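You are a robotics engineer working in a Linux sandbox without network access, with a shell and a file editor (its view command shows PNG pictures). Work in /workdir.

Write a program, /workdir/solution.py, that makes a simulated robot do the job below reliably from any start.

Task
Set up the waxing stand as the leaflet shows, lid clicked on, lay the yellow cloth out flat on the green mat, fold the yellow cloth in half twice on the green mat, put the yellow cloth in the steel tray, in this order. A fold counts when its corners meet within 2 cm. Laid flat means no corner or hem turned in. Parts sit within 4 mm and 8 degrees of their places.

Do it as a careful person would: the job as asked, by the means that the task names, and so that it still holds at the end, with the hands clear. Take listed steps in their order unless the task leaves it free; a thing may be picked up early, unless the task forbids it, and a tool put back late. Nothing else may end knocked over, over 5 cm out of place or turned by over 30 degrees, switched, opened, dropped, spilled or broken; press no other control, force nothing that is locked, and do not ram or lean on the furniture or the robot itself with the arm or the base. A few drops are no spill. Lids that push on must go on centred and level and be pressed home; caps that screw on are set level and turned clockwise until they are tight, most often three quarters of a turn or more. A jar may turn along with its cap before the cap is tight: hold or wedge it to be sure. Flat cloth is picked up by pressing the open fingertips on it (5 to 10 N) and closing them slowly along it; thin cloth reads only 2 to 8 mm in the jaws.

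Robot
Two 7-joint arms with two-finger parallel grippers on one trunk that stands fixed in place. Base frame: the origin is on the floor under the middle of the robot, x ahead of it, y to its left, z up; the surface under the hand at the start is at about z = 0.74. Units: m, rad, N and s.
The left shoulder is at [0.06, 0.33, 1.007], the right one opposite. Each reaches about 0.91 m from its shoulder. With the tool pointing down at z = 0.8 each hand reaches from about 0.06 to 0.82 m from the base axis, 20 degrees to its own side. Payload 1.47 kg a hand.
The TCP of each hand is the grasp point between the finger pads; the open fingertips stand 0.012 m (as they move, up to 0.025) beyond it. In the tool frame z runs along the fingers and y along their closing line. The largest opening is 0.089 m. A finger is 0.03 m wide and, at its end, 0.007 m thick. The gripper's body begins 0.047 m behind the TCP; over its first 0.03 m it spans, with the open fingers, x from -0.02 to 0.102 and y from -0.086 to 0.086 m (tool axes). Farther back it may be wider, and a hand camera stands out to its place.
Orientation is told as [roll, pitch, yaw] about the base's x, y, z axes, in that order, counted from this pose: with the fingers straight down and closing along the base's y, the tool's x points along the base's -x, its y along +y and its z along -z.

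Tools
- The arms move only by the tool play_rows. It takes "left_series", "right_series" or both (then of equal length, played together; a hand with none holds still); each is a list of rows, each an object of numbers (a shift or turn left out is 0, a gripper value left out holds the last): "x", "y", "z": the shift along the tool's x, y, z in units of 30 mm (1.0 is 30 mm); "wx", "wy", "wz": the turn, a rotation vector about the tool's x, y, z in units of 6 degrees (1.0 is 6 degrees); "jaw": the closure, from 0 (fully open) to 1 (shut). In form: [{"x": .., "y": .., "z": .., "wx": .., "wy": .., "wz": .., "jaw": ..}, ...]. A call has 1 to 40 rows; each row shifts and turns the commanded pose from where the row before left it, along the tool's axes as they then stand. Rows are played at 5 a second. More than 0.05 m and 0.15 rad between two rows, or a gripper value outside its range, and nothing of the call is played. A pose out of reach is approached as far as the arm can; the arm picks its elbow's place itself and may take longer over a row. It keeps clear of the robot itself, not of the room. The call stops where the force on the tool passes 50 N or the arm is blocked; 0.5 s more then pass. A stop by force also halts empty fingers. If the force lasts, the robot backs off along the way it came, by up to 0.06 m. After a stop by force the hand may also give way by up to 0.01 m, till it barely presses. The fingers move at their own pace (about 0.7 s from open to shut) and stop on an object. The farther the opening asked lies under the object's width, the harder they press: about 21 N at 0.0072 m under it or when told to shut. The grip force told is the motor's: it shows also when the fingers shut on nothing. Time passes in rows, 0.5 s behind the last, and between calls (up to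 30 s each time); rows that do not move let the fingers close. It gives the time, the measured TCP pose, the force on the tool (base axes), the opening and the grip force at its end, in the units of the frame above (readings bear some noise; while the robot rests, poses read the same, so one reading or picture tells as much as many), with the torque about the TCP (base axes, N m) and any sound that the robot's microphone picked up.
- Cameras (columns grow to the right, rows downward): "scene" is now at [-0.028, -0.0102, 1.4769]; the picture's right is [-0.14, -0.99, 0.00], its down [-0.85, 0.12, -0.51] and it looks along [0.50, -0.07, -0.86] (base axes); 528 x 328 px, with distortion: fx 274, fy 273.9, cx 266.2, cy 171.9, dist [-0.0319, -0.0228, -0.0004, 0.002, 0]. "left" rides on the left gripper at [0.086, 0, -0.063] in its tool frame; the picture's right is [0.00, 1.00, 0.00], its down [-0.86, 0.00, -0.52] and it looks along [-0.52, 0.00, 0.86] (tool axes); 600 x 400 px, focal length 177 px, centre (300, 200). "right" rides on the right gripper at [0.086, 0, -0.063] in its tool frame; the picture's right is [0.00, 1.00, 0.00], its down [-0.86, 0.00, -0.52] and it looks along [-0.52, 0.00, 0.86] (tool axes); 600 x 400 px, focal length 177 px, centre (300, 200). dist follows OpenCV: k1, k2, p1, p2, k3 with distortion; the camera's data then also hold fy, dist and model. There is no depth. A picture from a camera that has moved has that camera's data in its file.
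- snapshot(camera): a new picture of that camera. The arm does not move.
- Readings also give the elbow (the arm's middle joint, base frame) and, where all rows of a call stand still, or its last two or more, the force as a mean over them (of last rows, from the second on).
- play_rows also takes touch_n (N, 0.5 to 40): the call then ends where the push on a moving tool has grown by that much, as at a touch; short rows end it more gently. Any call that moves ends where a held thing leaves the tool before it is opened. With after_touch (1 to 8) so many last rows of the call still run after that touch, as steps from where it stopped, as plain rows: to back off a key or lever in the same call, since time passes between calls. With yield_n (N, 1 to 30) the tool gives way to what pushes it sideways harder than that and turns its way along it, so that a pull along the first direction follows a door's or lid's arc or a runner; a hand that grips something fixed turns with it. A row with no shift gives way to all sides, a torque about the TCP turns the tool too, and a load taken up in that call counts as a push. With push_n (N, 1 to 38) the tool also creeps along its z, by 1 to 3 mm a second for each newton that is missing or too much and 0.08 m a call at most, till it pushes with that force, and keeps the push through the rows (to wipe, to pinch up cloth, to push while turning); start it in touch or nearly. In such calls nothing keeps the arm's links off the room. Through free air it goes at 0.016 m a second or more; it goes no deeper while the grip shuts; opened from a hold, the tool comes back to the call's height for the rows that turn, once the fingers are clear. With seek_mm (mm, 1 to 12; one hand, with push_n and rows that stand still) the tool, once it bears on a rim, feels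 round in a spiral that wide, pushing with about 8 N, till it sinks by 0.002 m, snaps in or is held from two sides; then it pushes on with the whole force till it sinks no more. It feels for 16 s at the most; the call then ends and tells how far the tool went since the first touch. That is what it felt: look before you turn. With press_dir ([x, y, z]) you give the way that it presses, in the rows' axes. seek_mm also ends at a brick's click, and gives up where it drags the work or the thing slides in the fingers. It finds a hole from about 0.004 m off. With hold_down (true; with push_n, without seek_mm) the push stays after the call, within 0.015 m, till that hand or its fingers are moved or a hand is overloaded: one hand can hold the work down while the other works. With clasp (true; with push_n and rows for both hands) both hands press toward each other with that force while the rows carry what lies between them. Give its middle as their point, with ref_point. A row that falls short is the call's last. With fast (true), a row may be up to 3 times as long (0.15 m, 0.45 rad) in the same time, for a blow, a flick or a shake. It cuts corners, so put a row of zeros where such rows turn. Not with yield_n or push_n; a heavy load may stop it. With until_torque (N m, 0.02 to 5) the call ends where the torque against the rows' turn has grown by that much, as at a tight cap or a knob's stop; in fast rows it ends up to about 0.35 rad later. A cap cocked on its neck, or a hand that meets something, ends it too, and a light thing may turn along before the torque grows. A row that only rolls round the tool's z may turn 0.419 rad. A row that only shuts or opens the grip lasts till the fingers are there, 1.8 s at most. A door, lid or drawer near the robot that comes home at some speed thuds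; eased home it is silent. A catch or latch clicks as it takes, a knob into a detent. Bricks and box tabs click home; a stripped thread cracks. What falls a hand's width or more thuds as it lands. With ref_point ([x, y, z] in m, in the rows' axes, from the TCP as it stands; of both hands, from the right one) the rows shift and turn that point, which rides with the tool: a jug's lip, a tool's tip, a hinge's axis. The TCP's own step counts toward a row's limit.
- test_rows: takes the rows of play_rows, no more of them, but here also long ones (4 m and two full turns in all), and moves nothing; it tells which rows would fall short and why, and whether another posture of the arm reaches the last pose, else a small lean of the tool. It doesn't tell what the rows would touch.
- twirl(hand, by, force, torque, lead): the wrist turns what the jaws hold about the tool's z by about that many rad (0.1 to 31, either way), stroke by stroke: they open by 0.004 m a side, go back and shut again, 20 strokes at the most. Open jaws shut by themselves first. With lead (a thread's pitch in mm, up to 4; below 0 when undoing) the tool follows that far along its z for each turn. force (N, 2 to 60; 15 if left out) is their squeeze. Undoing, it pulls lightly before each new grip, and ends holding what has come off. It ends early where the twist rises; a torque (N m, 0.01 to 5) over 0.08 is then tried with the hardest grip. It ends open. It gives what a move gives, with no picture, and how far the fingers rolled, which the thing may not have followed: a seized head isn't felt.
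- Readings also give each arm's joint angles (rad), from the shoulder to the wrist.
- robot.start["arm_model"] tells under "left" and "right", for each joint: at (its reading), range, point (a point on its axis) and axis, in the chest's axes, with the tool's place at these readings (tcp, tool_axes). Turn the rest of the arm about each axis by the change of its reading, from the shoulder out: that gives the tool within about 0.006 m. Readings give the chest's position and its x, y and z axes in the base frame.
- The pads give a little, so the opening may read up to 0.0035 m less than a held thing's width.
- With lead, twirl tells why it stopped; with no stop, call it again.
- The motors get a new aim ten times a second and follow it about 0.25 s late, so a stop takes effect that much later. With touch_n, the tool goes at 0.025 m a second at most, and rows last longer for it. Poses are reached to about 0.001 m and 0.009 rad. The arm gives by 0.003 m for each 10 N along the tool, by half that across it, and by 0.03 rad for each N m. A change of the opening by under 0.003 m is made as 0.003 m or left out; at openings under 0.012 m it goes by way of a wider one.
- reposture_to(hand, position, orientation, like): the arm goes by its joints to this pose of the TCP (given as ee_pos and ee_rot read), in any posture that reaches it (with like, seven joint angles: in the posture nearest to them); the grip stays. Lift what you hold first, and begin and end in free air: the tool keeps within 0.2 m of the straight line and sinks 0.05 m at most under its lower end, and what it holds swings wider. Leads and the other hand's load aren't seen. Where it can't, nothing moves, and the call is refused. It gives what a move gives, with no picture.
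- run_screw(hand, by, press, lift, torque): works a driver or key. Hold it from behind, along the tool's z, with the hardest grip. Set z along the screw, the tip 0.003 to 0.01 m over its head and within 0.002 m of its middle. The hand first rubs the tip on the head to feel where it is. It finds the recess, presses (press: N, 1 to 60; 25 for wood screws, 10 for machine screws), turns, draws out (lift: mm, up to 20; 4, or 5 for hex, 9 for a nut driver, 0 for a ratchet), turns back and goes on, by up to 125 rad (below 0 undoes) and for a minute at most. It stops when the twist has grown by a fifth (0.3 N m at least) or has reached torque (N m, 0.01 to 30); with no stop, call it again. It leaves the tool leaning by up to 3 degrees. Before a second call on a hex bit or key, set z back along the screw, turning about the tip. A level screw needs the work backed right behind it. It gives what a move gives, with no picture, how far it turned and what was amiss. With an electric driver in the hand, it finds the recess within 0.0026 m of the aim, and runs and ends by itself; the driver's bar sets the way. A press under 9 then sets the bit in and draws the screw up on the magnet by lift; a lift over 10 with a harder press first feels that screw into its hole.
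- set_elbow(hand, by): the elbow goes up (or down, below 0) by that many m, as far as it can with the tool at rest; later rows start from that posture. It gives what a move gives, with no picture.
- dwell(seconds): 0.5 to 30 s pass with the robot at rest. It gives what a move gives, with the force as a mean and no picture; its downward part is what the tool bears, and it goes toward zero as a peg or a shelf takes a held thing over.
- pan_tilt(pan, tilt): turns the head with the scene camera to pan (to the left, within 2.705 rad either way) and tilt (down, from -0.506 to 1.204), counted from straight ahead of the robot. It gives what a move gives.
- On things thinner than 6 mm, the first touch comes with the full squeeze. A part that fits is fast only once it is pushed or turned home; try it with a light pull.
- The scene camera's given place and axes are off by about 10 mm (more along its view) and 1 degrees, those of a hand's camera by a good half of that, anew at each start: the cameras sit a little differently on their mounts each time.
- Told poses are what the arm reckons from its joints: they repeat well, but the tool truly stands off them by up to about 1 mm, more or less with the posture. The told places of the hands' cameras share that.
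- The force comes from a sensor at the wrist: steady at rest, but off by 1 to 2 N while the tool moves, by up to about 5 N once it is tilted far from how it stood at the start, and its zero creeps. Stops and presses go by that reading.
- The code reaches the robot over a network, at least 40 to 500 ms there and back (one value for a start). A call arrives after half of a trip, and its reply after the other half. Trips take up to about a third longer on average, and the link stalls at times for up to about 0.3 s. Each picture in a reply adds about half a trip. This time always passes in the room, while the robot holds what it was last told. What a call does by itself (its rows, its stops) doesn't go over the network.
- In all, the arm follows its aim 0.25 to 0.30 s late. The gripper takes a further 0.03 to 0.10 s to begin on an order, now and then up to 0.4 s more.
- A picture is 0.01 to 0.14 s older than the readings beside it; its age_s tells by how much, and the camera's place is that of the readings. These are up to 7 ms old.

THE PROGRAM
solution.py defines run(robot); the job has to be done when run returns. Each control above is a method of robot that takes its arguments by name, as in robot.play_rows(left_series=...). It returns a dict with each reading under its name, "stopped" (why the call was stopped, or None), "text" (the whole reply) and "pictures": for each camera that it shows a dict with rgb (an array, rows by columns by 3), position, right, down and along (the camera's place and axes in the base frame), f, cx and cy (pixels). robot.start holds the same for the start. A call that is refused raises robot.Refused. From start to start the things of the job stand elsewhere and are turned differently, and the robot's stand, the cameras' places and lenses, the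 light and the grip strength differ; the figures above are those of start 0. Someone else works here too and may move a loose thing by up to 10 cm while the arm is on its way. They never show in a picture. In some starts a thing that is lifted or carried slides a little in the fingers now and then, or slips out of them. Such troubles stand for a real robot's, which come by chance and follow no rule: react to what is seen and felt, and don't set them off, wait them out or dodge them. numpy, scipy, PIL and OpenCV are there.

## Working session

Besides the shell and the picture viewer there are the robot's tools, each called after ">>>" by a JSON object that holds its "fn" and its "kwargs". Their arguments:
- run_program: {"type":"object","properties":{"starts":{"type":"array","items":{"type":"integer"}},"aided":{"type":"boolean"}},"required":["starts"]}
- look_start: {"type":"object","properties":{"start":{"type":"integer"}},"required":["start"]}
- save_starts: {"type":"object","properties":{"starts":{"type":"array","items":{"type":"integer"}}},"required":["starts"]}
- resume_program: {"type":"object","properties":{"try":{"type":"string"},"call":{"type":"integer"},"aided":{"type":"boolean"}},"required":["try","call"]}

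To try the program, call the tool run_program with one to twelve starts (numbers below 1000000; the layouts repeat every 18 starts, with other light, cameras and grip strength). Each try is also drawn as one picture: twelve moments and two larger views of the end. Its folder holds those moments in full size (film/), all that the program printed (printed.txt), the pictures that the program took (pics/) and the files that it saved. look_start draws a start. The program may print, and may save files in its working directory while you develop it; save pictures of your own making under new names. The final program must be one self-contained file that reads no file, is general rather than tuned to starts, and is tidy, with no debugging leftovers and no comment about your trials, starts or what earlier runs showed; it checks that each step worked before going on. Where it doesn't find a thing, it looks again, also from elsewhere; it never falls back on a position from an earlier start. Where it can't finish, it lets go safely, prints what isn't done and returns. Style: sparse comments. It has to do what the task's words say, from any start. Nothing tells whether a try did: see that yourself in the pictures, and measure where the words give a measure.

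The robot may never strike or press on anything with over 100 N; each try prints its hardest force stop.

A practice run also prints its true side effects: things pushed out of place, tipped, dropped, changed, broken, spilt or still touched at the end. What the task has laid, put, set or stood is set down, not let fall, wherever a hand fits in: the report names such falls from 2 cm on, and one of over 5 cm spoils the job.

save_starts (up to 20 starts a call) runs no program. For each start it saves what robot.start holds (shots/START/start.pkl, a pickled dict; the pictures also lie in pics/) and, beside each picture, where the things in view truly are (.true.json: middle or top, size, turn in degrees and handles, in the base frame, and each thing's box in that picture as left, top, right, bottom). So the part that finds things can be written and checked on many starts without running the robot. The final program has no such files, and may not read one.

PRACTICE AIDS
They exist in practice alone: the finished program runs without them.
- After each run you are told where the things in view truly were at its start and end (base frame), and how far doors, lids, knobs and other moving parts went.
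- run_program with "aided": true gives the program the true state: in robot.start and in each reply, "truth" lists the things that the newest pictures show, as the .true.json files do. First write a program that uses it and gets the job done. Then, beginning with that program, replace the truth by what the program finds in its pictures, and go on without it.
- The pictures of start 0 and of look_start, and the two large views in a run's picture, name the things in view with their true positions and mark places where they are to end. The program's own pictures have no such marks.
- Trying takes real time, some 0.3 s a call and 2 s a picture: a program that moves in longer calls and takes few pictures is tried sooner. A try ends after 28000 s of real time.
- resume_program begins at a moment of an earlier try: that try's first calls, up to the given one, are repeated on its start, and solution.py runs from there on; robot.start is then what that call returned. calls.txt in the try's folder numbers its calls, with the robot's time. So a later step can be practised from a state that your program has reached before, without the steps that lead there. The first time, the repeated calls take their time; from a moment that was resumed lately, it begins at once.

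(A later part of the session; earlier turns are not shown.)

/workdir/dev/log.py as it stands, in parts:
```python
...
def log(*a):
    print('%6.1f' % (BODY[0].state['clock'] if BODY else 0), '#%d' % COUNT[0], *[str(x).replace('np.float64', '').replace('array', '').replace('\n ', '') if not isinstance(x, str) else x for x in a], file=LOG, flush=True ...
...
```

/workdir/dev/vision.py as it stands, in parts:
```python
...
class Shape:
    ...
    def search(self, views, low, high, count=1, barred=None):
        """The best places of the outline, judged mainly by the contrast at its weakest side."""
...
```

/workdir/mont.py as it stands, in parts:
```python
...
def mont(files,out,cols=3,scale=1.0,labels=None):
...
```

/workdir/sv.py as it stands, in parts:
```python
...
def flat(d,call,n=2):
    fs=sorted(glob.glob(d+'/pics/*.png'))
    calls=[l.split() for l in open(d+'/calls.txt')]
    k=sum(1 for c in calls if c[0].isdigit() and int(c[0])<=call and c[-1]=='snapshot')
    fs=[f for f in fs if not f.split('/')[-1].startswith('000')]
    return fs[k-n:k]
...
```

```bash
cd /workdir && ./st.sh 112 | cut -c1-900
```

```text
== 112_start108 assembled 252 kind 0 
  #231 rough 0.97/11 spread 0.87/17 i.89/17 
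  #306 rough 0.88/28 spread 0.88/15 
  #368 rough 0.88/26 spread 0.91/17 
  #465 rough 0.8/19 spread 0.89/15 i.9/15 i.89/15 i.9/17 i.89/17 CRASH
== 112_start109 assembled 303 kind 1 
  #214 rough 0.8/14 spread 0.94/22 
  #264 rough 0.89/24 spread 0.96/14 i.98/11 i.99/9 flat? 1.008 [3 3 4 3] [[ 3 1 5][-5 -3 -4]] True 
  #339 F1 0.52 [12, 32] over [ 1 4 5 17] 0.532 
  #442 rough 0.85/12 CRASH
== 112_start110 assembled 312 kind 2 
  #220 rough 0.82/14 spread 0.9/22 
  #271 rough 0.87/21 spread 0.9/19 
  #326 rough 0.88/23 spread 0.95/13 i.97/11 i.97/15 i.97/15 flat? 0.995 [4 2 6 1] [[15 6 4][-6 -3 3]] True 
  #468 rough 0.84/18 CRASH
== 112_start111 CRASH <run_path>.Trouble: the dauber is not to be found
== 112_start112 assembled 350 kind 1 
  #249 rough 0.81/16 spread 0.94/20 i.97/19 i.99/12 flat? 1.013 [5 8 5 4] [[ 6 2 6][ 1 -5 -5]] True 
  #320 F1 0.5 [3, 5] over [ 3 8 10 7] 0.522 FOLD2 0.3 max99 over [13 35 -1 17] 0.322 
  #448 rough 0.82/44 CRASH
== 112_start116 assembled 250 kind 2 
  #243 rough 0.76/23 missed spread spread 0.76/23 missed turn_round 
  #316 rough 0.8/13 spread 0.95/15 i.98/13 i.98/13 flat? 0.995 [5 4 6 5] [[ 8 6 3][-5 -2 8]] True missed fold_once 
  #392 F1 0.92 [284, 288] 
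  #412 rough 0.89/26 spread 0.9/19 
  #457 rough 0.87/25 spread 0.93/19 i.94/17 i.97/17 i.98/11 flat? 1.001 [5 5 5 5] [[11 1 2][-7 -4 1]] True CRASH
== 112_start117 assembled 318 kind 0 
  #242 rough 0.82/16 spread 0.94/23 i.95/20 i.99/15 i1.0/11 flat? 1.016 [2 7 3 4] [[ 2 -2 1][ 1 -3 -3]] True 
  #332 F1 0.5 [1, 9] over [5 7 8 3] 0.518 FOLD2 0.27 max14 over [6 7 7 9] 0.268 FOLD2 0.26 max18 over [ 4 6 6 11] 0.269 TRAY 0.27 max22 rim -23 over [-1 2 1 -4] 0.249 DONE 720
== 112_start118 assembled 285 kind 1 
  #230 rough 0.82/7 spread 0.92/23 
  #281 rough 0.87/21 spread 0.89/27 
  #333 rough 0.85/21 spread 0.88/26 i.92/25 i.92/25 i.92/26 i.92/26 
  #490 rough 0.79/14 CRASH
== 112_start119 CRASH <run_path>.Trouble: the second rest is not to be found
== 112_start121 assembled 316 kind 1 
  #260 rough 0.8/11 spread 0.88/14 
  #321 rough 0.89/12 spread 0.92/16 i.92/17 i.9/20 i.9/20 i.9/20 
  #416 rough 0.88/28 spread 0.85/23 i.86/24 CRASH
== 112_start123 CRASH <run_path>.Trouble: the second rest is not to be found
== 112_start125 assembled 258 kind 2 
  #226 rough 0.78/14 spread 0.95/15 i.97/10 i.99/10 flat? 1.019 [3 4 6 3] [[ 5 -0 2][-5 -5 -6]] True 
  #299 F1 0.5 [5, 7] over [ 4 2 12 3] 0.52 FOLD2 0.32 max132 over [25 80 6 -6] 0.331 
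  #419 rough 0.79/15 spread 0.95/15 i.98/11 i.98/10 flat? 1.014 [6 5 5 3] [[ 4 1 3][-7 -5 -4]] True CRASH
```

```bash
cd /workdir && cat f2.py; for r in 112_start112 112_start125 112_start117; do echo == $r; grep -A22 'fold 2' runs/$r/log.txt | grep -v elbow | cut -c1-260; done; grep -B3 -A3 "force" runs/113_start0/log.txt runs/113_start3/log.txt | cut -c1-330
```

```text
import re,glob,sys,numpy as np
C=lambda l:np.array(eval(re.search(r'\[\[.*\]\]',l).group(0)))
for r in sys.argv[1:]:
  for d in sorted(glob.glob(f'runs/{r}_start*' if '_' not in r else 'runs/'+r.replace('_','_start'))):
    L=open(d+'/log.txt').read().split('\n')
    for i,l in enumerate(L):
        if ' fold 2 ' in l:
            o=C([m for m in L[:i] if 'TRUE' in m and '[[' in m][-1])
            order=sorted(range(4),key=lambda k:(o[k,1]<o[:,1].mean(),-o[k,2]))
            f=lambda o,n=2:' '.join('(%s)'%','.join('%3d'%v for v in ((o[k]-o.mean(0))[:n]*1000).round()) for k in order)
            print(d[5:],'near',l.split(']')[2].split()[0],'LtLbRtRb',f(o))
            for m in L[i+1:]:
                if ' pinched ' in m: print('     pin',[(np.round(1000*(np.array(p[0][:2])+0.025*np.array(p[1])-o.mean(0)[:2])).astype(int).tolist(),round(p[2]*1e4)) for p in eval(m.split('pinched')[1])],end='')
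                if ' lengths ' in m: print(' ',m.split('lengths')[1].replace('.',''),end='')
                if 'TRUE hang' in m: print('\n     hang ',f(C(m),3))
                if 'STAGE fold2' in m or 'STAGE tray' in m: pass
                if ' survey ' in m: print('     after',f(C(L[L.index(m)+1]))); break
== 112_start112
 638.3 #320 fold 2 [ 0.398  -0.0652] [ 0.555  -0.0627] right 0.1 0.011438566022032859
 647.8 #323   imbalance [-0.11] [(4.4)]
 663.0 #329   imbalance [-0.08] [(6.8)]
 663.0 #330 STAGE rocked open 0.5 [5, 309, 7, 319, 314, 314] xy [5, 309, 7, 319, 314, 314] z [1, 3, 0, 0] top 12
 665.8 #331   imbalance [-0.07 -0.05] [(6.5), (6.4)]
 673.9 #332 pinched [(([ 0.4079, -0.0659,  0.7722]), ([ 0.4, -0. ]), 0.0019), (([ 0.5404, -0.0624,  0.7703]), ([-0.09, -0.  ]), 0.0072)]
 676.0 #333 lifted [0.0019, 0.0016]
 676.0 #333    TRUE  [[0.4, 0.081, 0.745], [0.402, 0.075, 0.747], [0.402, -0.206, 0.745], [0.402, -0.21, 0.744]] open 0.46 top 0.773 d01 12 23 30 02 13 [7, 281, 4, 291, 287, 285]
 676.0 #334   lengths left [148. 159.]
 676.0 #334    TRUE  [[0.4, 0.081, 0.745], [0.402, 0.075, 0.747], [0.402, -0.206, 0.745], [0.402, -0.21, 0.744]] open 0.46 top 0.773 d01 12 23 30 02 13 [7, 281, 4, 291, 287, 285]
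 676.0 #335   lengths right [147. 143.]
 676.0 #335    TRUE  [[0.4, 0.081, 0.745], [0.402, 0.075, 0.747], [0.402, -0.206, 0.745], [0.402, -0.21, 0.744]] open 0.46 top 0.773 d01 12 23 30 02 13 [7, 281, 4, 291, 287, 285]
 684.2 #339    TRUE hang [[0.497, 0.038, 0.746], [0.418, 0.065, 0.774], [0.399, 0.045, 0.776], [0.493, -0.005, 0.744]] open 0.12 top 0.929 d01 12 23 30 02 13 [88, 28, 111, 43, 103, 107]
 703.6 #347 survey 0.322 True blunt [17. 14.  7.  4.] sides [158. 177. 153. 163.]
 703.6 #347    TRUE  [[0.501, 0.042, 0.744], [0.419, 0.007, 0.745], [0.408, 0.007, 0.746], [0.493, -0.005, 0.744]] open 0.3 top 0.779 d01 12 23 30 02 13 [89, 11, 86, 48, 99, 75]
 703.6 #347 STAGE fold2 open 0.3 [89, 11, 86, 48, 99, 75] xy [89, 11, 86, 48, 99, 75] z [0, 1, 2, 0] top 35
 703.6 #347 STAGE over [13. 35. -1. 17.] 0.322
 710.5 #350 heap [ 0.375  -0.3988 -0.0848] [ 0.4111 -0.1432] [0.7066 0.7076] [ 0.4415 -0.1128] 0.17777149183338598 True
 721.7 #354   imbalance [0.08] [(10.8)]
 727.0 #355 pinched [(([ 0.444 , -0.1121,  0.7691]), ([0., 0.]), 0.0019)]
 728.5 #356 lifted [0.0019]
 728.5 #356    TRUE  [[0.501, 0.042, 0.744], [0.411, -0.012, 0.745], [0.408, 0.007, 0.747], [0.493, -0.005, 0.744]] open 0.29 top 0.779 d01 12 23 30 02 13 [105, 19, 86, 48, 99, 82]
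== 112_start125
 539.8 #299 fold 2 [ 0.5455 -0.0607] [ 0.7035 -0.0636] left 0.08 0.011747441291804064
 549.0 #303   imbalance [0.45] [(5.8)]
 550.4 #304   imbalance [-0.57] [(5.5)]
 551.9 #305   imbalance [0.74] [(5.0)]
 553.3 #306   imbalance [0.13] [(6.4)]
 567.0 #312   imbalance [-0.75] [(6.3)]
 568.4 #313   imbalance [0.37] [(6.2)]
 569.8 #314   imbalance [0.45] [(6.1)]
 571.3 #315   imbalance [0.46] [(6.2)]
 572.7 #316   imbalance [-0.23] [(6.3)]
 572.7 #317 STAGE rocked open 0.51 [316, 2, 312, 10, 317, 311] xy [316, 1, 312, 10, 317, 311] z [0, 0, 1, 1] top 13
 574.9 #318   imbalance [-0.67 -0.22] [(6.2), (6.5)]
 576.3 #319   imbalance [ 0.72 -0.09] [(6.6), (7.6)]
 577.7 #320   imbalance [-0.49 -0.22] [(6.6), (6.5)]
 579.1 #321   imbalance [ 0.23 -0.07] [(5.8), (7.6)]
 584.0 #322 pinched [(([ 0.5602, -0.0623,  0.7725]), ([0.41, 0.  ]), 0.002), (([ 0.6909, -0.064 ,  0.7692]), ([-0.07,  0.  ]), 0.0015)]
 585.2 #323 lifted [0.002, 0.0015]
 585.2 #323    TRUE  [[0.553, -0.218, 0.744], [0.552, 0.091, 0.744], [0.549, 0.083, 0.744], [0.556, -0.204, 0.746]] open 0.47 top 0.767 d01 12 23 30 02 13 [309, 9, 287, 14, 301, 295]
 585.2 #324   lengths left [141. 152.]
 585.2 #324    TRUE  [[0.553, -0.218, 0.744], [0.552, 0.091, 0.744], [0.549, 0.083, 0.744], [0.556, -0.204, 0.746]] open 0.47 top 0.767 d01 12 23 30 02 13 [309, 9, 287, 14, 301, 295]
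 585.2 #325   lengths right [145. 149.]
 585.2 #325    TRUE  [[0.553, -0.218, 0.744], [0.552, 0.091, 0.744], [0.549, 0.082, 0.744], [0.556, -0.204, 0.746]] open 0.47 top 0.767 d01 12 23 30 02 13 [309, 9, 286, 14, 300, 295]
 590.9 #328    TRUE hang [[0.615, -0.008, 0.744], [0.68, 0.004, 0.744], [0.552, 0.078, 0.773], [0.573, 0.052, 0.77]] open 0.13 top 0.93 d01 12 23 30 02 13 [66, 151, 34, 78, 110, 120]
== 112_start117
 601.0 #332 fold 2 [ 0.3707 -0.1197] [ 0.5273 -0.1119] right 0.1 0.011208173549994413
 609.4 #335   imbalance [0.] [(5.5)]
 623.6 #341   imbalance [-0.73] [(5.3)]
 625.0 #342   imbalance [0.24] [(6.1)]
 625.0 #343 STAGE rocked open 0.5 [12, 306, 5, 319, 315, 310] xy [10, 306, 4, 319, 315, 310] z [0, 7, 1, 0] top 12
 627.3 #344   imbalance [0.28 0.15] [(5.1), (6.0)]
 628.7 #345   imbalance [0.14 0.05] [(5.8), (7.4)]
 637.4 #346 pinched [(([ 0.382 , -0.1193,  0.7723]), ([0.4 , 0.02]), 0.003), (([ 0.5132, -0.113 ,  0.7697]), ([-0.09,  0.01]), 0.0059)]
 638.6 #347 lifted [0.003, 0.0019]
 638.6 #347    TRUE  [[0.364, 0.024, 0.744], [0.371, 0.015, 0.751], [0.382, -0.26, 0.745], [0.38, -0.263, 0.745]] open 0.46 top 0.773 d01 12 23 30 02 13 [13, 275, 4, 287, 285, 278]
 638.6 #348   lengths left [147. 156.]
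 638.6 #348    TRUE  [[0.364, 0.024, 0.744], [0.371, 0.015, 0.751], [0.382, -0.26, 0.745], [0.38, -0.263, 0.745]] open 0.46 top 0.773 d01 12 23 30 02 13 [13, 275, 4, 287, 285, 278]
 638.6 #349   lengths right [145. 143.]
 638.6 #349    TRUE  [[0.364, 0.024, 0.744], [0.371, 0.015, 0.751], [0.382, -0.26, 0.745], [0.38, -0.263, 0.745]] open 0.46 top 0.773 d01 12 23 30 02 13 [13, 275, 4, 287, 285, 278]
 645.2 #353    TRUE hang [[0.366, 0.015, 0.763], [0.374, 0.033, 0.777], [0.378, -0.005, 0.771], [0.374, -0.008, 0.765]] open 0.08 top 0.928 d01 12 23 30 02 13 [24, 39, 8, 24, 25, 43]
 665.3 #362 survey 0.268 True blunt [11.  6.  3.  8.] sides [153. 157. 155. 152.]
 665.3 #362    TRUE  [[0.373, -0.035, 0.749], [0.378, -0.046, 0.752], [0.384, -0.043, 0.744], [0.378, -0.035, 0.744]] open 0.27 top 0.757 d01 12 23 30 02 13 [12, 10, 10, 7, 14, 14]
 665.3 #362 STAGE fold2 open 0.27 [12, 10, 10, 7, 14, 14] xy [12, 7, 10, 5, 14, 11] z [5, 8, 0, 0] top 13
 665.3 #362 STAGE over [6. 7. 7. 9.] 0.268
 665.3 #362 stow [ 0.4543 -0.1971] [ 0.454 -0.033]
 676.0 #366 pinched [(([ 0.4551, -0.1703,  0.7694]), ([-0.  ,  0.07]), 0.0063)]
 677.3 #367 lifted [0.003]
runs/113_start0/log.txt- 244.5 #115    TRUE  [[0.601, 0.088, 0.744], [0.289, 0.113, 0.744], [0.26, -0.199, 0.744], [0.513, -0.212, 0.744]] open 0.92 top 0.762 d01 12 23 30 02 13 [313, 313, 253, 313, 446, 395]
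runs/113_start0/log.txt- 244.5 #115 STAGE tug open 0.92 [313, 313, 253, 313, 446, 395] xy  z [0, 0, 0, 0] top 18
runs/113_start0/log.txt- 244.5 #115 tug -1 bent 0 [([-26., -11.]), ([ -0., -12.])]
runs/113_start0/log.txt: 250.3 #118    >> play_rows ['stopped in row 5 (right hand): the force on the tool passed its limit at 50 N (the readings are from after the stop); the commanded pose is now the measured one']
runs/113_start0/log.txt: 255.4 #121    >> play_rows ['stopped in row 2 (right hand): the force on the tool passed its limit at 50 N (the readings are from after the stop); the commanded pose is now the measured one']
runs/113_start0/log.txt- 257.5 #122   tugged [([3.9, 2.4, 7.2]), ([-0.4,  3.6,  5.7])]
runs/113_start0/log.txt- 261.2 #126 survey 0.949 True blunt [ 0. 11.  5.  1.] sides [316. 313. 307. 276.]
runs/113_start0/log.txt- 261.2 #126    TRUE  [[0.583, 0.097, 0.744], [0.267, 0.102, 0.744], [0.261, -0.207, 0.744], [0.514, -0.211, 0.744]] open 0.93 top 0.767 d01 12 23 30 02 13 [316, 309, 253, 316, 443, 399]
--
runs/113_start3/log.txt- 337.1 #151    TRUE  [[0.687, -0.068, 0.744], [0.647, 0.244, 0.752], [0.344, 0.226, 0.744], [0.37, -0.089, 0.744]] open 0.96 top 0.758 d01 12 23 30 02 13 [315, 304, 316, 318, 452, 433]
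runs/113_start3/log.txt- 337.1 #151 STAGE back open 0.96 [315, 304, 316, 318, 452, 433] xy  z [0, 8, 0, 0] top 14
runs/113_start3/log.txt- 337.1 #151 tug -1 bent -1 [([-18.,  11.]), ([-42.,  11.])]
runs/113_start3/log.txt: 343.8 #154    >> play_rows ['stopped in row 5 (left hand): the force on the tool passed its limit at 50 N (the readings are from after the stop); the commanded pose is now the measured one']
runs/113_start3/log.txt- 352.1 #158   tugged [([ 2.9, -1.7,  6.8]), ([ 4.1, -1.8,  6.9])]
runs/113_start3/log.txt- 356.2 #162 survey 1.021 True blunt [3. 1. 3. 5.] sides [318. 317. 310. 315.]
runs/113_start3/log.txt- 356.2 #162    TRUE  [[0.649, -0.081, 0.744], [0.646, 0.237, 0.754], [0.332, 0.236, 0.744], [0.332, -0.077, 0.744]] open 0.99 top 0.755 d01 12 23 30 02 13 [318, 314, 313, 317, 448, 444]
```

```bash
cd /workdir && grep -l "fold 2" runs/*/log.txt | wc -l; python3 - <<'E'
import glob,re
for f in sorted(glob.glob('runs/*/log.txt')):
    if int(f[5:8])<85: continue
    L=open(f).read().split('\n')
    for i,l in enumerate(L):
        if ' fold 2 ' in l:
            near=re.search(r'\] (left|right) (\S+)',l)
            out=[]
            for m in L[i+1:i+45]:
                if ' lifted ' in m: out.append(m.split('lifted')[1].strip())
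                if 'lengths' in m: out.append(m.split('lengths')[1].strip())
                if 'STAGE fold2' in m or 'STAGE missed' in m or 'STAGE slipped' in m:
                    out.append(m.split('STAGE')[1][:70]); break
            print(f[5:-8], near.group(1) if near else '', near.group(2)[:5] if near else '', ' '.join(out))
E
```

```text
38
088_start1   [0.0023] [0.0023]  fold2 open 0.26 [18, 21, 28, 31, 36, 16] xy [18, 21, 28, 31, 36, 16] 
089_start1   [0.0023, 0.0017]  fold2 open 0.28 [38, 52, 21, 4, 23, 36] xy [37, 52, 21, 3, 22, 36] z 
098_start0   [0.0021, 0.0021] left [169. 163.] right [152. 160.]  fold2 open 0.33 [79, 79, 141, 8, 135, 86] xy [79, 79, 140, 8, 135, 86
098_start12   [0.0019, 0.0017] left [158. 164.] right [167. 150.]  fold2 open 0.3 [130, 21, 42, 80, 110, 57] xy [130, 21, 41, 80, 110, 5
098_start2   [0.002, 0.002] left [157. 165.] right [156. 164.]  fold2 open 0.29 [80, 13, 97, 24, 93, 84] xy [80, 13, 97, 24, 93, 84] 
098_start9   [0.0017, 0.0017] left [158. 161.] right [154. 162.]  fold2 open 0.27 [62, 111, 18, 32, 50, 93] xy [62, 111, 18, 32, 50, 93
099_start9   [0.0017, 0.0017] left [156. 151.] right [149. 160.]  fold2 open 0.29 [60, 95, 5, 108, 113, 91] xy [60, 95, 4, 108, 113, 91
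101_start9 right 0.2 [0.002, 0.0] [0.0] [0.0]  fold2 open 0.12 [38, 61, 82, 7, 82, 34] xy [35, 52, 68, 7, 66, 31] z 
102_start9 right 0.1 [0.002, 0.0017] left [145. 144.] right [141. 148.]  fold2 open 0.26 [3, 4, 6, 7, 2, 10] xy [3, 4, 6, 7, 1, 10] z [0, 1, 2
107_start0 right 0.1 [0.0027, 0.0021] left [148. 142.] right [148. 142.]  fold2 open 0.27 [18, 15, 19, 18, 27, 22] xy [17, 15, 18, 18, 26, 21] 
107_start10 right 0.1 [0.002, 0.002] left [152. 146.] right [145. 148.]  fold2 open 0.26 [15, 17, 9, 10, 13, 13] xy [15, 15, 9, 4, 10, 10] z [
107_start2 right 0.1 [0.002, 0.002] left [145. 140.] right [149. 150.]  fold2 open 0.25 [9, 10, 5, 8, 8, 13] xy [9, 8, 5, 3, 3, 11] z [7, 6, 
107_start9 right 0.1 [0.0025, 0.002] left [151. 145.] right [141. 146.]  fold2 open 0.27 [5, 5, 31, 27, 7, 27] xy [3, 5, 31, 26, 5, 27] z [5, 
109_start0 right 0.1 [0.004, 0.0036] left [151. 144.] right [141. 144.]  fold2 open 0.26 [15, 7, 11, 12, 19, 5] xy [15, 7, 11, 12, 19, 4] z [0
109_start1 right 0.1 [0.0021, 0.0021] left [136. 161.]  missed fold_again
109_start1 right 0.1 [0.0023, 0.0021] left [144. 134.] right [132. 138.]  fold2 open 0.29 [38, 94, 19, 84, 102, 80] xy [38, 94, 19, 84, 102, 80
109_start10 right 0.1 [0.0, 0.002] [0.002] left [182. 168.] right [127. 127.]  fold2 open 0.33 [76, 103, 20, 139, 158, 89] xy [76, 103, 20, 139, 158
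109_start13 left 0.1 [0.0031, 0.0016] left [142. 136.] right [152. 141.]  fold2 open 0.27 [18, 4, 16, 7, 22, 13] xy [18, 4, 16, 7, 22, 13] z [0
109_start2 right 0.1 [0.0029, 0.0016] left [146. 146.] right [139. 143.]  fold2 open 0.26 [5, 5, 15, 15, 10, 14] xy [5, 5, 15, 15, 10, 14] z [0
109_start5 right 0.1 [0.0024, 0.0021] left [149. 147.] right [140. 141.]  fold2 open 0.26 [4, 3, 8, 8, 2, 10] xy [4, 3, 8, 8, 1, 10] z [0, 1, 2
109_start7 right 0.1 [0.0025, 0.0021] left [143. 142.] right [141. 131.]  fold2 open 0.27 [27, 3, 26, 12, 24, 29] xy [27, 3, 26, 12, 24, 29] z 
109_start8 right 0.1 [0.0027, 0.0023] left [139. 147.] right [144. 143.]  fold2 open 0.26 [4, 6, 10, 10, 10, 9] xy [4, 6, 9, 10, 10, 9] z [0, 2
109_start9 right 0.1 [0.002, 0.0017] left [152. 165.] right [138. 146.]  fold2 open 0.27 [41, 61, 34, 17, 37, 31] xy [39, 60, 33, 13, 37, 31] 
110_start0 right 0.1 [0.0032, 0.0021] left [146. 147.] right [149. 140.]  fold2 open 0.09 [40, 41, 18, 6, 14, 44] xy [40, 41, 18, 6, 14, 44] z 
110_start10 right 0.1 [0.002, 0.002] left [146. 143.] right [140. 142.]  fold2 open 0.26 [15, 2, 18, 19, 16, 20] xy [15, 2, 18, 19, 16, 20] z 
110_start2 right 0.1 [0.0029, 0.002] left [146. 143.] right [141. 144.]  fold2 open 0.26 [13, 7, 25, 23, 20, 21] xy [13, 7, 25, 23, 19, 21] z 
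110_start3 right 0.1 [0.0, 0.0] [0.0, 0.0] [0.0, 0.0]  missed fold_again
110_start3 right 0.1 [0.002, 0.002] left [151. 142.] right [142. 139.]  fold2 open 0.25 [3, 46, 68, 45, 49, 46] xy [3, 46, 68, 45, 49, 46] z 
110_start5 right 0.1 [0.0, 0.0021] [0.0021] left [151. 161.] right [143. 137.]  fold2 open 0.26 [5, 11, 33, 21, 13, 22] xy [4, 11, 33, 21, 13, 22] z 
110_start8 right 0.1 [0.0032, 0.0021] left [142. 149.] right [143. 143.]  fold2 open 0.26 [3, 3, 13, 12, 2, 15] xy [3, 2, 13, 12, 1, 15] z [0, 
110_start9 right 0.1 [0.0025, 0.002] left [147. 152.] right [143. 147.]  fold2 open 0.1 [13, 39, 25, 18, 40, 20] xy [4, 38, 25, 18, 40, 15] z 
112_start112 right 0.1 [0.0019, 0.0016] left [148. 159.] right [147. 143.]  fold2 open 0.3 [89, 11, 86, 48, 99, 75] xy [89, 11, 86, 48, 99, 75] z
112_start117 right 0.1 [0.003, 0.0019] left [147. 156.] right [145. 143.]  fold2 open 0.27 [12, 10, 10, 7, 14, 14] xy [12, 7, 10, 5, 14, 11] z [
112_start125 left 0.08 [0.002, 0.0015] left [141. 152.] right [145. 149.]  fold2 open 0.32 [67, 132, 21, 54, 72, 118] xy [67, 132, 21, 54, 72, 1
```

```bash
cd /workdir && python3 - <<'E'
import glob,re,numpy as np
C=lambda l:np.array(eval(re.search(r'\[\[.*\]\]',l).group(0)))
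for f in sorted(glob.glob('runs/*/log.txt')):
    if int(f[5:8])<102: continue
    L=open(f).read().split('\n'); order=None
    for i,l in enumerate(L):
        if ' fold 2 ' in l:
            o=C([m for m in L[:i] if 'TRUE' in m and '[[' in m][-1])
            order=sorted(range(4),key=lambda k:(o[k,1]<o[:,1].mean(),-o[k,2]))
            g=lambda o:' '.join('(%3d,%4d,%d)'%(*((o[k]-o.mean(0))[:2]*1000).round(),(o[k,2]-0.743)*1000) for k in order)
            print(f[5:-8],'\n   before',g(o))
        m=re.search(r'STAGE (fold2|tray|settle\w*|\w+) open 0\.[0-3]\d? (\[.*?\])',l)
        if m and order and m.group(1) in('fold2','tray','settled','stowed','shaken'):
            t=[x for x in L[:i] if 'TRUE' in x and '[[' in x][-1]; o=C(t)
            nxt=[x for x in L[i+1:i+4] if 'STAGE over' in x]
            print('   %-6s'%m.group(1),g(o) if t.split()[0]==l.split()[0] else '', 'max',max(eval(m.group(2))), nxt[0].split('over')[1] if nxt else '')
E
```

```text
102_start9 
   before (  0, 158,1) ( -1, 159,1) (  0,-157,3) ( -1,-161,2)
   fold2  (  0,   4,2) (  0,   0,3) (  0,  -6,1) ( -1,   1,1) max 10 
107_start0 
   before ( 10, 157,5) ( 11, 158,4) (-10,-156,8) ( -9,-159,7)
   fold2  (  9,  -9,7) (  8,   6,8) ( -9,  -7,2) ( -8,  11,1) max 27 
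   tray    max 37 
107_start10 
   before (-12, 158,3) (-15, 158,2) ( 13,-156,6) ( 14,-158,4)
   fold2  ( 10,  -1,9) ( -5,   4,10) ( -5,  -6,1) ( -1,   2,1) max 17 
   tray    max 36 
107_start2 
   before (-14, 154,4) (-16, 158,3) ( 16,-160,9) ( 14,-154,5)
   fold2  (  6,  -3,7) ( -1,   2,8) ( -2,  -1,1) ( -3,   4,1) max 13 
   tray    max 20 
107_start9 
   before ( -3, 157,5) ( -1, 157,1) (  4,-154,11) (  1,-160,2)
   fold2  ( -4,   4,6) ( -2,   6,2) ( 12, -17,0) ( -7,   8,1) max 31 
   tray    max 14 
109_start0 
   before (  0, 158,2) ( -2, 160,1) (  2,-159,6) (  2,-159,1)
   fold2  (  0,   4,3) ( -7,   5,1) (  4, -10,1) (  4,   2,1) max 19 
   tray    max 8 
109_start1 
   before ( -5, 152,1) ( -6, 166,1) ( 23,-164,3) (-10,-154,2)
109_start1 
   before ( -6, 148,1) (  1, 160,1) ( 19,-164,4) (-14,-144,1)
   fold2  ( 43,  11,1) (-51,  13,1) ( 43, -27,1) (-36,   2,1) max 102 
   tray    max 158 
109_start10 
   before ( -3, 152,1) ( -8, 166,1) ( 22,-165,2) (-12,-153,1)
   fold2  ( 30,  30,1) (-68,  -1,1) ( 89, -18,1) (-50, -10,2) max 158 
   tray    max 191 
109_start13 
   before ( -2, 156,2) ( -1, 161,1) (  1,-159,5) (  2,-158,1)
   fold2  ( -4,   6,2) ( -7,   8,1) (  8,  -8,1) (  2,  -5,1) max 22 
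   tray    max 13 
109_start2 
   before (  0, 156,1) ( -1, 161,1) (  0,-158,2) (  0,-158,1)
   fold2  ( -1,   3,1) (  4,   4,1) (  2, -11,1) ( -6,   2,1) max 15 
   tray    max 11 
109_start5 
   before (  6, 160,2) (  7, 158,1) ( -6,-160,1) ( -7,-159,1)
   fold2  (  0,   2,3) ( -2,   4,2) (  1,   2,1) (  1,  -7,1) max 10 
   tray    max 10 
109_start7 
   before (  1, 160,1) ( -2, 156,1) (  1,-154,1) ( -1,-163,1)
   fold2  (  8,  12,1) (  7,   9,1) (-11,  -7,1) ( -3, -15,1) max 29 
   tray    max 30 
109_start8 
   before (  5, 159,3) (  6, 158,2) ( -5,-159,2) ( -5,-159,1)
   fold2  (  5,   2,4) ( -1,   3,3) (  0,  -6,1) ( -5,   3,1) max 10 
   tray    max 14 
109_start9 
   before ( -6, 152,8) ( 22, 163,1) ( -2,-162,2) (-15,-153,1)
   fold2  (-13,   8,12) ( 25,  18,1) ( -1,   2,1) (-12, -29,11) max 61 
   tray    max 38 
110_start0 
   before ( -7, 157,3) ( -9, 160,2) (  9,-159,2) (  9,-158,1)
   fold2  ( 19,  24,0) ( -3,  -9,1) (-14,  -1,1) ( -2, -15,1) max 44  [ -64.  -27. -137.    6.] 0.119
110_start10 
   before ( -2, 162,2) (  1, 155,1) (  3,-160,1) ( -3,-156,1)
   fold2  ( -7,   3,1) ( -6,   5,1) ( 10,   5,1) (  3, -13,1) max 20  [-3.  5.  8. -2.] 0.263
   tray    max 20  [-1.  8.  5. -7.] 0.256
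110_start2 
   before (  0, 160,2) (  1, 157,1) (  0,-159,4) ( -1,-159,3)
   fold2  (  8,   8,3) (  2,   5,2) (  1, -16,0) (-11,   4,1) max 25  [ 0. 12.  1. -1.] 0.263
   tray    max 14  [-1.  7.  6. -9.] 0.259
110_start3 
   before ( -3, 161,2) ( -2, 156,1) (  3,-161,1) (  2,-155,1)
110_start3 
   before (  2, 148,1) (  5, 150,1) ( -3,-146,2) ( -5,-153,1)
   fold2  (-12,   9,2) ( 33,  20,1) ( -5, -36,1) (-15,   8,1) max 68  [ 6.  3. -2. -0.] 0.268
   tray    max 26  [-4. -7. 11. -8.] 0.256
110_start5 
   before (  5, 159,2) (  8, 158,1) ( -6,-159,3) ( -6,-159,2)
   fold2  ( 10,  10,1) (  2,   3,3) (-11, -15,1) ( -2,   4,1) max 33  [-1. 11. 16.  1.] 0.267
110_start8 
   before ( -2, 160,2) (  1, 157,1) (  2,-158,2) ( -1,-159,1)
   fold2  (  1,   3,3) (  0,   5,1) ( -1, -10,1) (  1,   2,1) max 15  [-0.  4.  3.  5.] 0.261
110_start9 
   before (  2, 158,2) (  1, 159,1) ( -4,-157,4) (  0,-160,1)
   fold2  ( 12,  -1,12) ( 14,   3,0) (-26,   2,2) ( -2,  -5,-2) max 40  [ -40.  -74. -106.  -81.] 0.093
112_start112 
   before ( -1, 158,4) ( -2, 160,2) ( -2,-158,1) (  3,-160,1)
   fold2  (-36,  -6,2) ( 46,  29,1) (-47,  -6,3) ( 38, -18,1) max 99  [13. 35. -1. 17.] 0.322
112_start117 
   before ( -6, 155,8) ( -8, 161,1) (  7,-158,2) (  8,-158,1)
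   fold2  (  0,  -6,9) ( -5,   5,6) (  6,  -3,1) (  0,   5,1) max 14  [6. 7. 7. 9.] 0.268
   fold2  ( -3, -11,7) ( -4,   5,8) (  7,   1,1) (  1,   6,1) max 18  [ 4.  6.  6. 11.] 0.269
   tray    max 22  [-1.  2.  1. -4.] 0.249
112_start125 
   before (  0, 156,1) ( -1, 161,1) (  3,-157,4) ( -2,-160,1)
   fold2  ( 79,  -2,1) (-52,  16,1) (-39,   0,1) ( 13, -14,1) max 132  [25. 80.  6. -6.] 0.331
```

```bash
cd /workdir && cat mont.py sv.py crop.py | head -80; for r in 112_start112 112_start125 112_start117; do ls runs/$r/pics | grep png | tail -32 | tr '\n' ' '; echo; done; grep -n snapshot runs/112_start125/calls.txt | sed -n 1,200p | awk '{print NR, $0}' | grep -E " (31[0-9]|32[0-9]) " | cut -c1-120
```

```text
import cv2,numpy as np,sys
def mont(files,out,cols=3,scale=1.0,labels=None):
    ims=[]
    for i,f in enumerate(files):
        im=cv2.imread(f) if isinstance(f,str) else f
        if scale!=1: im=cv2.resize(im,None,fx=scale,fy=scale,interpolation=cv2.INTER_CUBIC if scale>1 else cv2.INTER_AREA)
        im=im.copy()
        l=labels[i] if labels else (f[-28:] if isinstance(f,str) else str(i))
        cv2.putText(im,l,(3,14),0,0.45,(0,255,255),1)
        ims.append(im)
    h=max(i.shape[0] for i in ims);w=max(i.shape[1] for i in ims)
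    rows=(len(ims)+cols-1)//cols
    M=np.zeros((rows*h,cols*w,3),np.uint8)
    for k,im in enumerate(ims):
        M[k//cols*h:k//cols*h+im.shape[0],k%cols*w:k%cols*w+im.shape[1]]=im
    cv2.imwrite(out,M)
if __name__=='__main__':
    mont(sys.argv[4:],sys.argv[1],int(sys.argv[2]),float(sys.argv[3]))
import sys,glob,cv2,re,json,numpy as np
from mont import mont
# sv.py cols scale run:call ... ; the survey pair that ends with that call, laid flat
import importlib.util
src=open('dev/motion.py').read()+open('dev/vision.py').read()
exec(src)
def pic(f):
    j=json.load(open(f[:-4]+'.json')); j['rgb']=cv2.imread(f)[...,::-1]; return j
def flat(d,call,n=2):
    fs=sorted(glob.glob(d+'/pics/*.png'))
    calls=[l.split() for l in open(d+'/calls.txt')]
    k=sum(1 for c in calls if c[0].isdigit() and int(c[0])<=call and c[-1]=='snapshot')
    fs=[f for f in fs if not f.split('/')[-1].startswith('000')]
    return fs[k-n:k]
if __name__=='__main__':
    ims=[];names=[]
    for a in sys.argv[3:]:
        r,c=a.split(':'); d=glob.glob('runs/'+r.replace('_','_start'))[0]
        import pickle
        S=pickle.load(open((glob.glob(d+'/site.pkl') or ['runs/038_start0/site.pkl'])[0],'rb'))
        plan=Plan(S['mat'][:2]-0.22,S['mat'][:2]+0.22,0.001); tot=0;W=0
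        for f in flat(d,int(c)):
            cam=f.split('_')[-1][:-4]; v=View(pic(f),S['mounts'].get(cam,np.zeros(6)))
            laid=np.stack([plan.of(v,np.ascontiguousarray(v.rgb[...,i]),0.745) for i in (2,1,0)],-1)
            w=(np.isfinite(laid[...,0])/np.linalg.norm(level(plan.xy,0.745)-v.position,axis=-1)**40)[...,None]
            tot=tot+w*np.nan_to_num(laid);W=W+w
        im=(tot/np.maximum(W,1e-9))[::-1,::-1]; im=np.clip(im*220/np.percentile(im,97),0,255)
        ims.append(np.ascontiguousarray(im.astype(np.uint8)));names.append(a)
    mont(ims,'v/a.png',int(sys.argv[1]),float(sys.argv[2]),names)
import sys,glob,cv2
from mont import mont
# crop.py N cols [x0 y0 x1 y1 scale]
n,cols=int(sys.argv[1]),int(sys.argv[2])
box=list(map(int,sys.argv[3:7])) if len(sys.argv)>6 else [150,100,450,330]
sc=float(sys.argv[7]) if len(sys.argv)>7 else 1.5
d=sys.argv[8] if len(sys.argv)>8 else sorted(glob.glob('runs/*'))[-1]
fs=sorted(glob.glob(d+'/pics/*.png'))[-n:]
mont([cv2.imread(f)[box[1]:box[3],box[0]:box[2]] for f in fs],'v/a.png',cols,sc,[f[-14:] for f in fs])
232_scene.png 234_right.png 249_left.png 271_right.png 289_left.png 290_right.png 312_left.png 325_left.png 326_right.png 336_left.png 337_right.png 346_left.png 347_right.png 354_left.png 355_right.png 359_right.png 365_left.png 366_right.png 377_right.png 381_left.png 382_right.png 386_right.png 394_left.png 395_right.png 398_right.png 417_right.png 437_left.png 448_left.png 459_left.png 482_right.png 501_left.png 502_right.png 
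264_right.png 287_left.png 296_left.png 297_right.png 309_left.png 310_right.png 320_left.png 321_right.png 331_left.png 332_right.png 335_right.png 341_left.png 342_right.png 361_left.png 369_left.png 370_right.png 373_right.png 380_left.png 381_right.png 386_right.png 409_right.png 425_left.png 449_right.png 468_left.png 469_right.png 490_left.png 499_left.png 500_right.png 511_left.png 512_right.png 521_left.png 522_right.png 
205_right.png 207_right.png 215_scene.png 217_right.png 234_left.png 258_right.png 279_left.png 280_right.png 307_left.png 315_left.png 316_right.png 329_left.png 330_right.png 338_left.png 339_right.png 354_left.png 355_right.png 363_left.png 364_right.png 368_right.png 374_left.png 375_right.png 387_right.png 392_left.png 393_right.png 397_right.png 406_left.png 407_right.png 419_left.png 420_right.png 424_right.png 438_right.png 
```

```bash
cd /workdir && python3 - <<'E'
import glob,cv2,re
from mont import mont
from sv import flat
ims=[];names=[]
for r in ['112_start112','112_start125','112_start117','110_start8','110_start2','109_start9','110_start3','110_start10','109_start2']:
    d='runs/'+r; L=open(d+'/log.txt').read().split('\n')
    i=[k for k,l in enumerate(L) if ' fold 2 ' in l][-1]
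    near=re.search(r'\] (left|right) ',L[i]).group(1)
    l=[m for m in L[i:] if 'lengths '+near in m][0]; c=int(l.split()[1][1:])
    f=flat(d,c,1)[0]
    im=cv2.imread(f)[130:330,150:450]; ims.append(im); names.append(r+' '+f[-13:])
mont(ims,'v/a.png',3,1.6,names)
E
```

```text
(no output)
```

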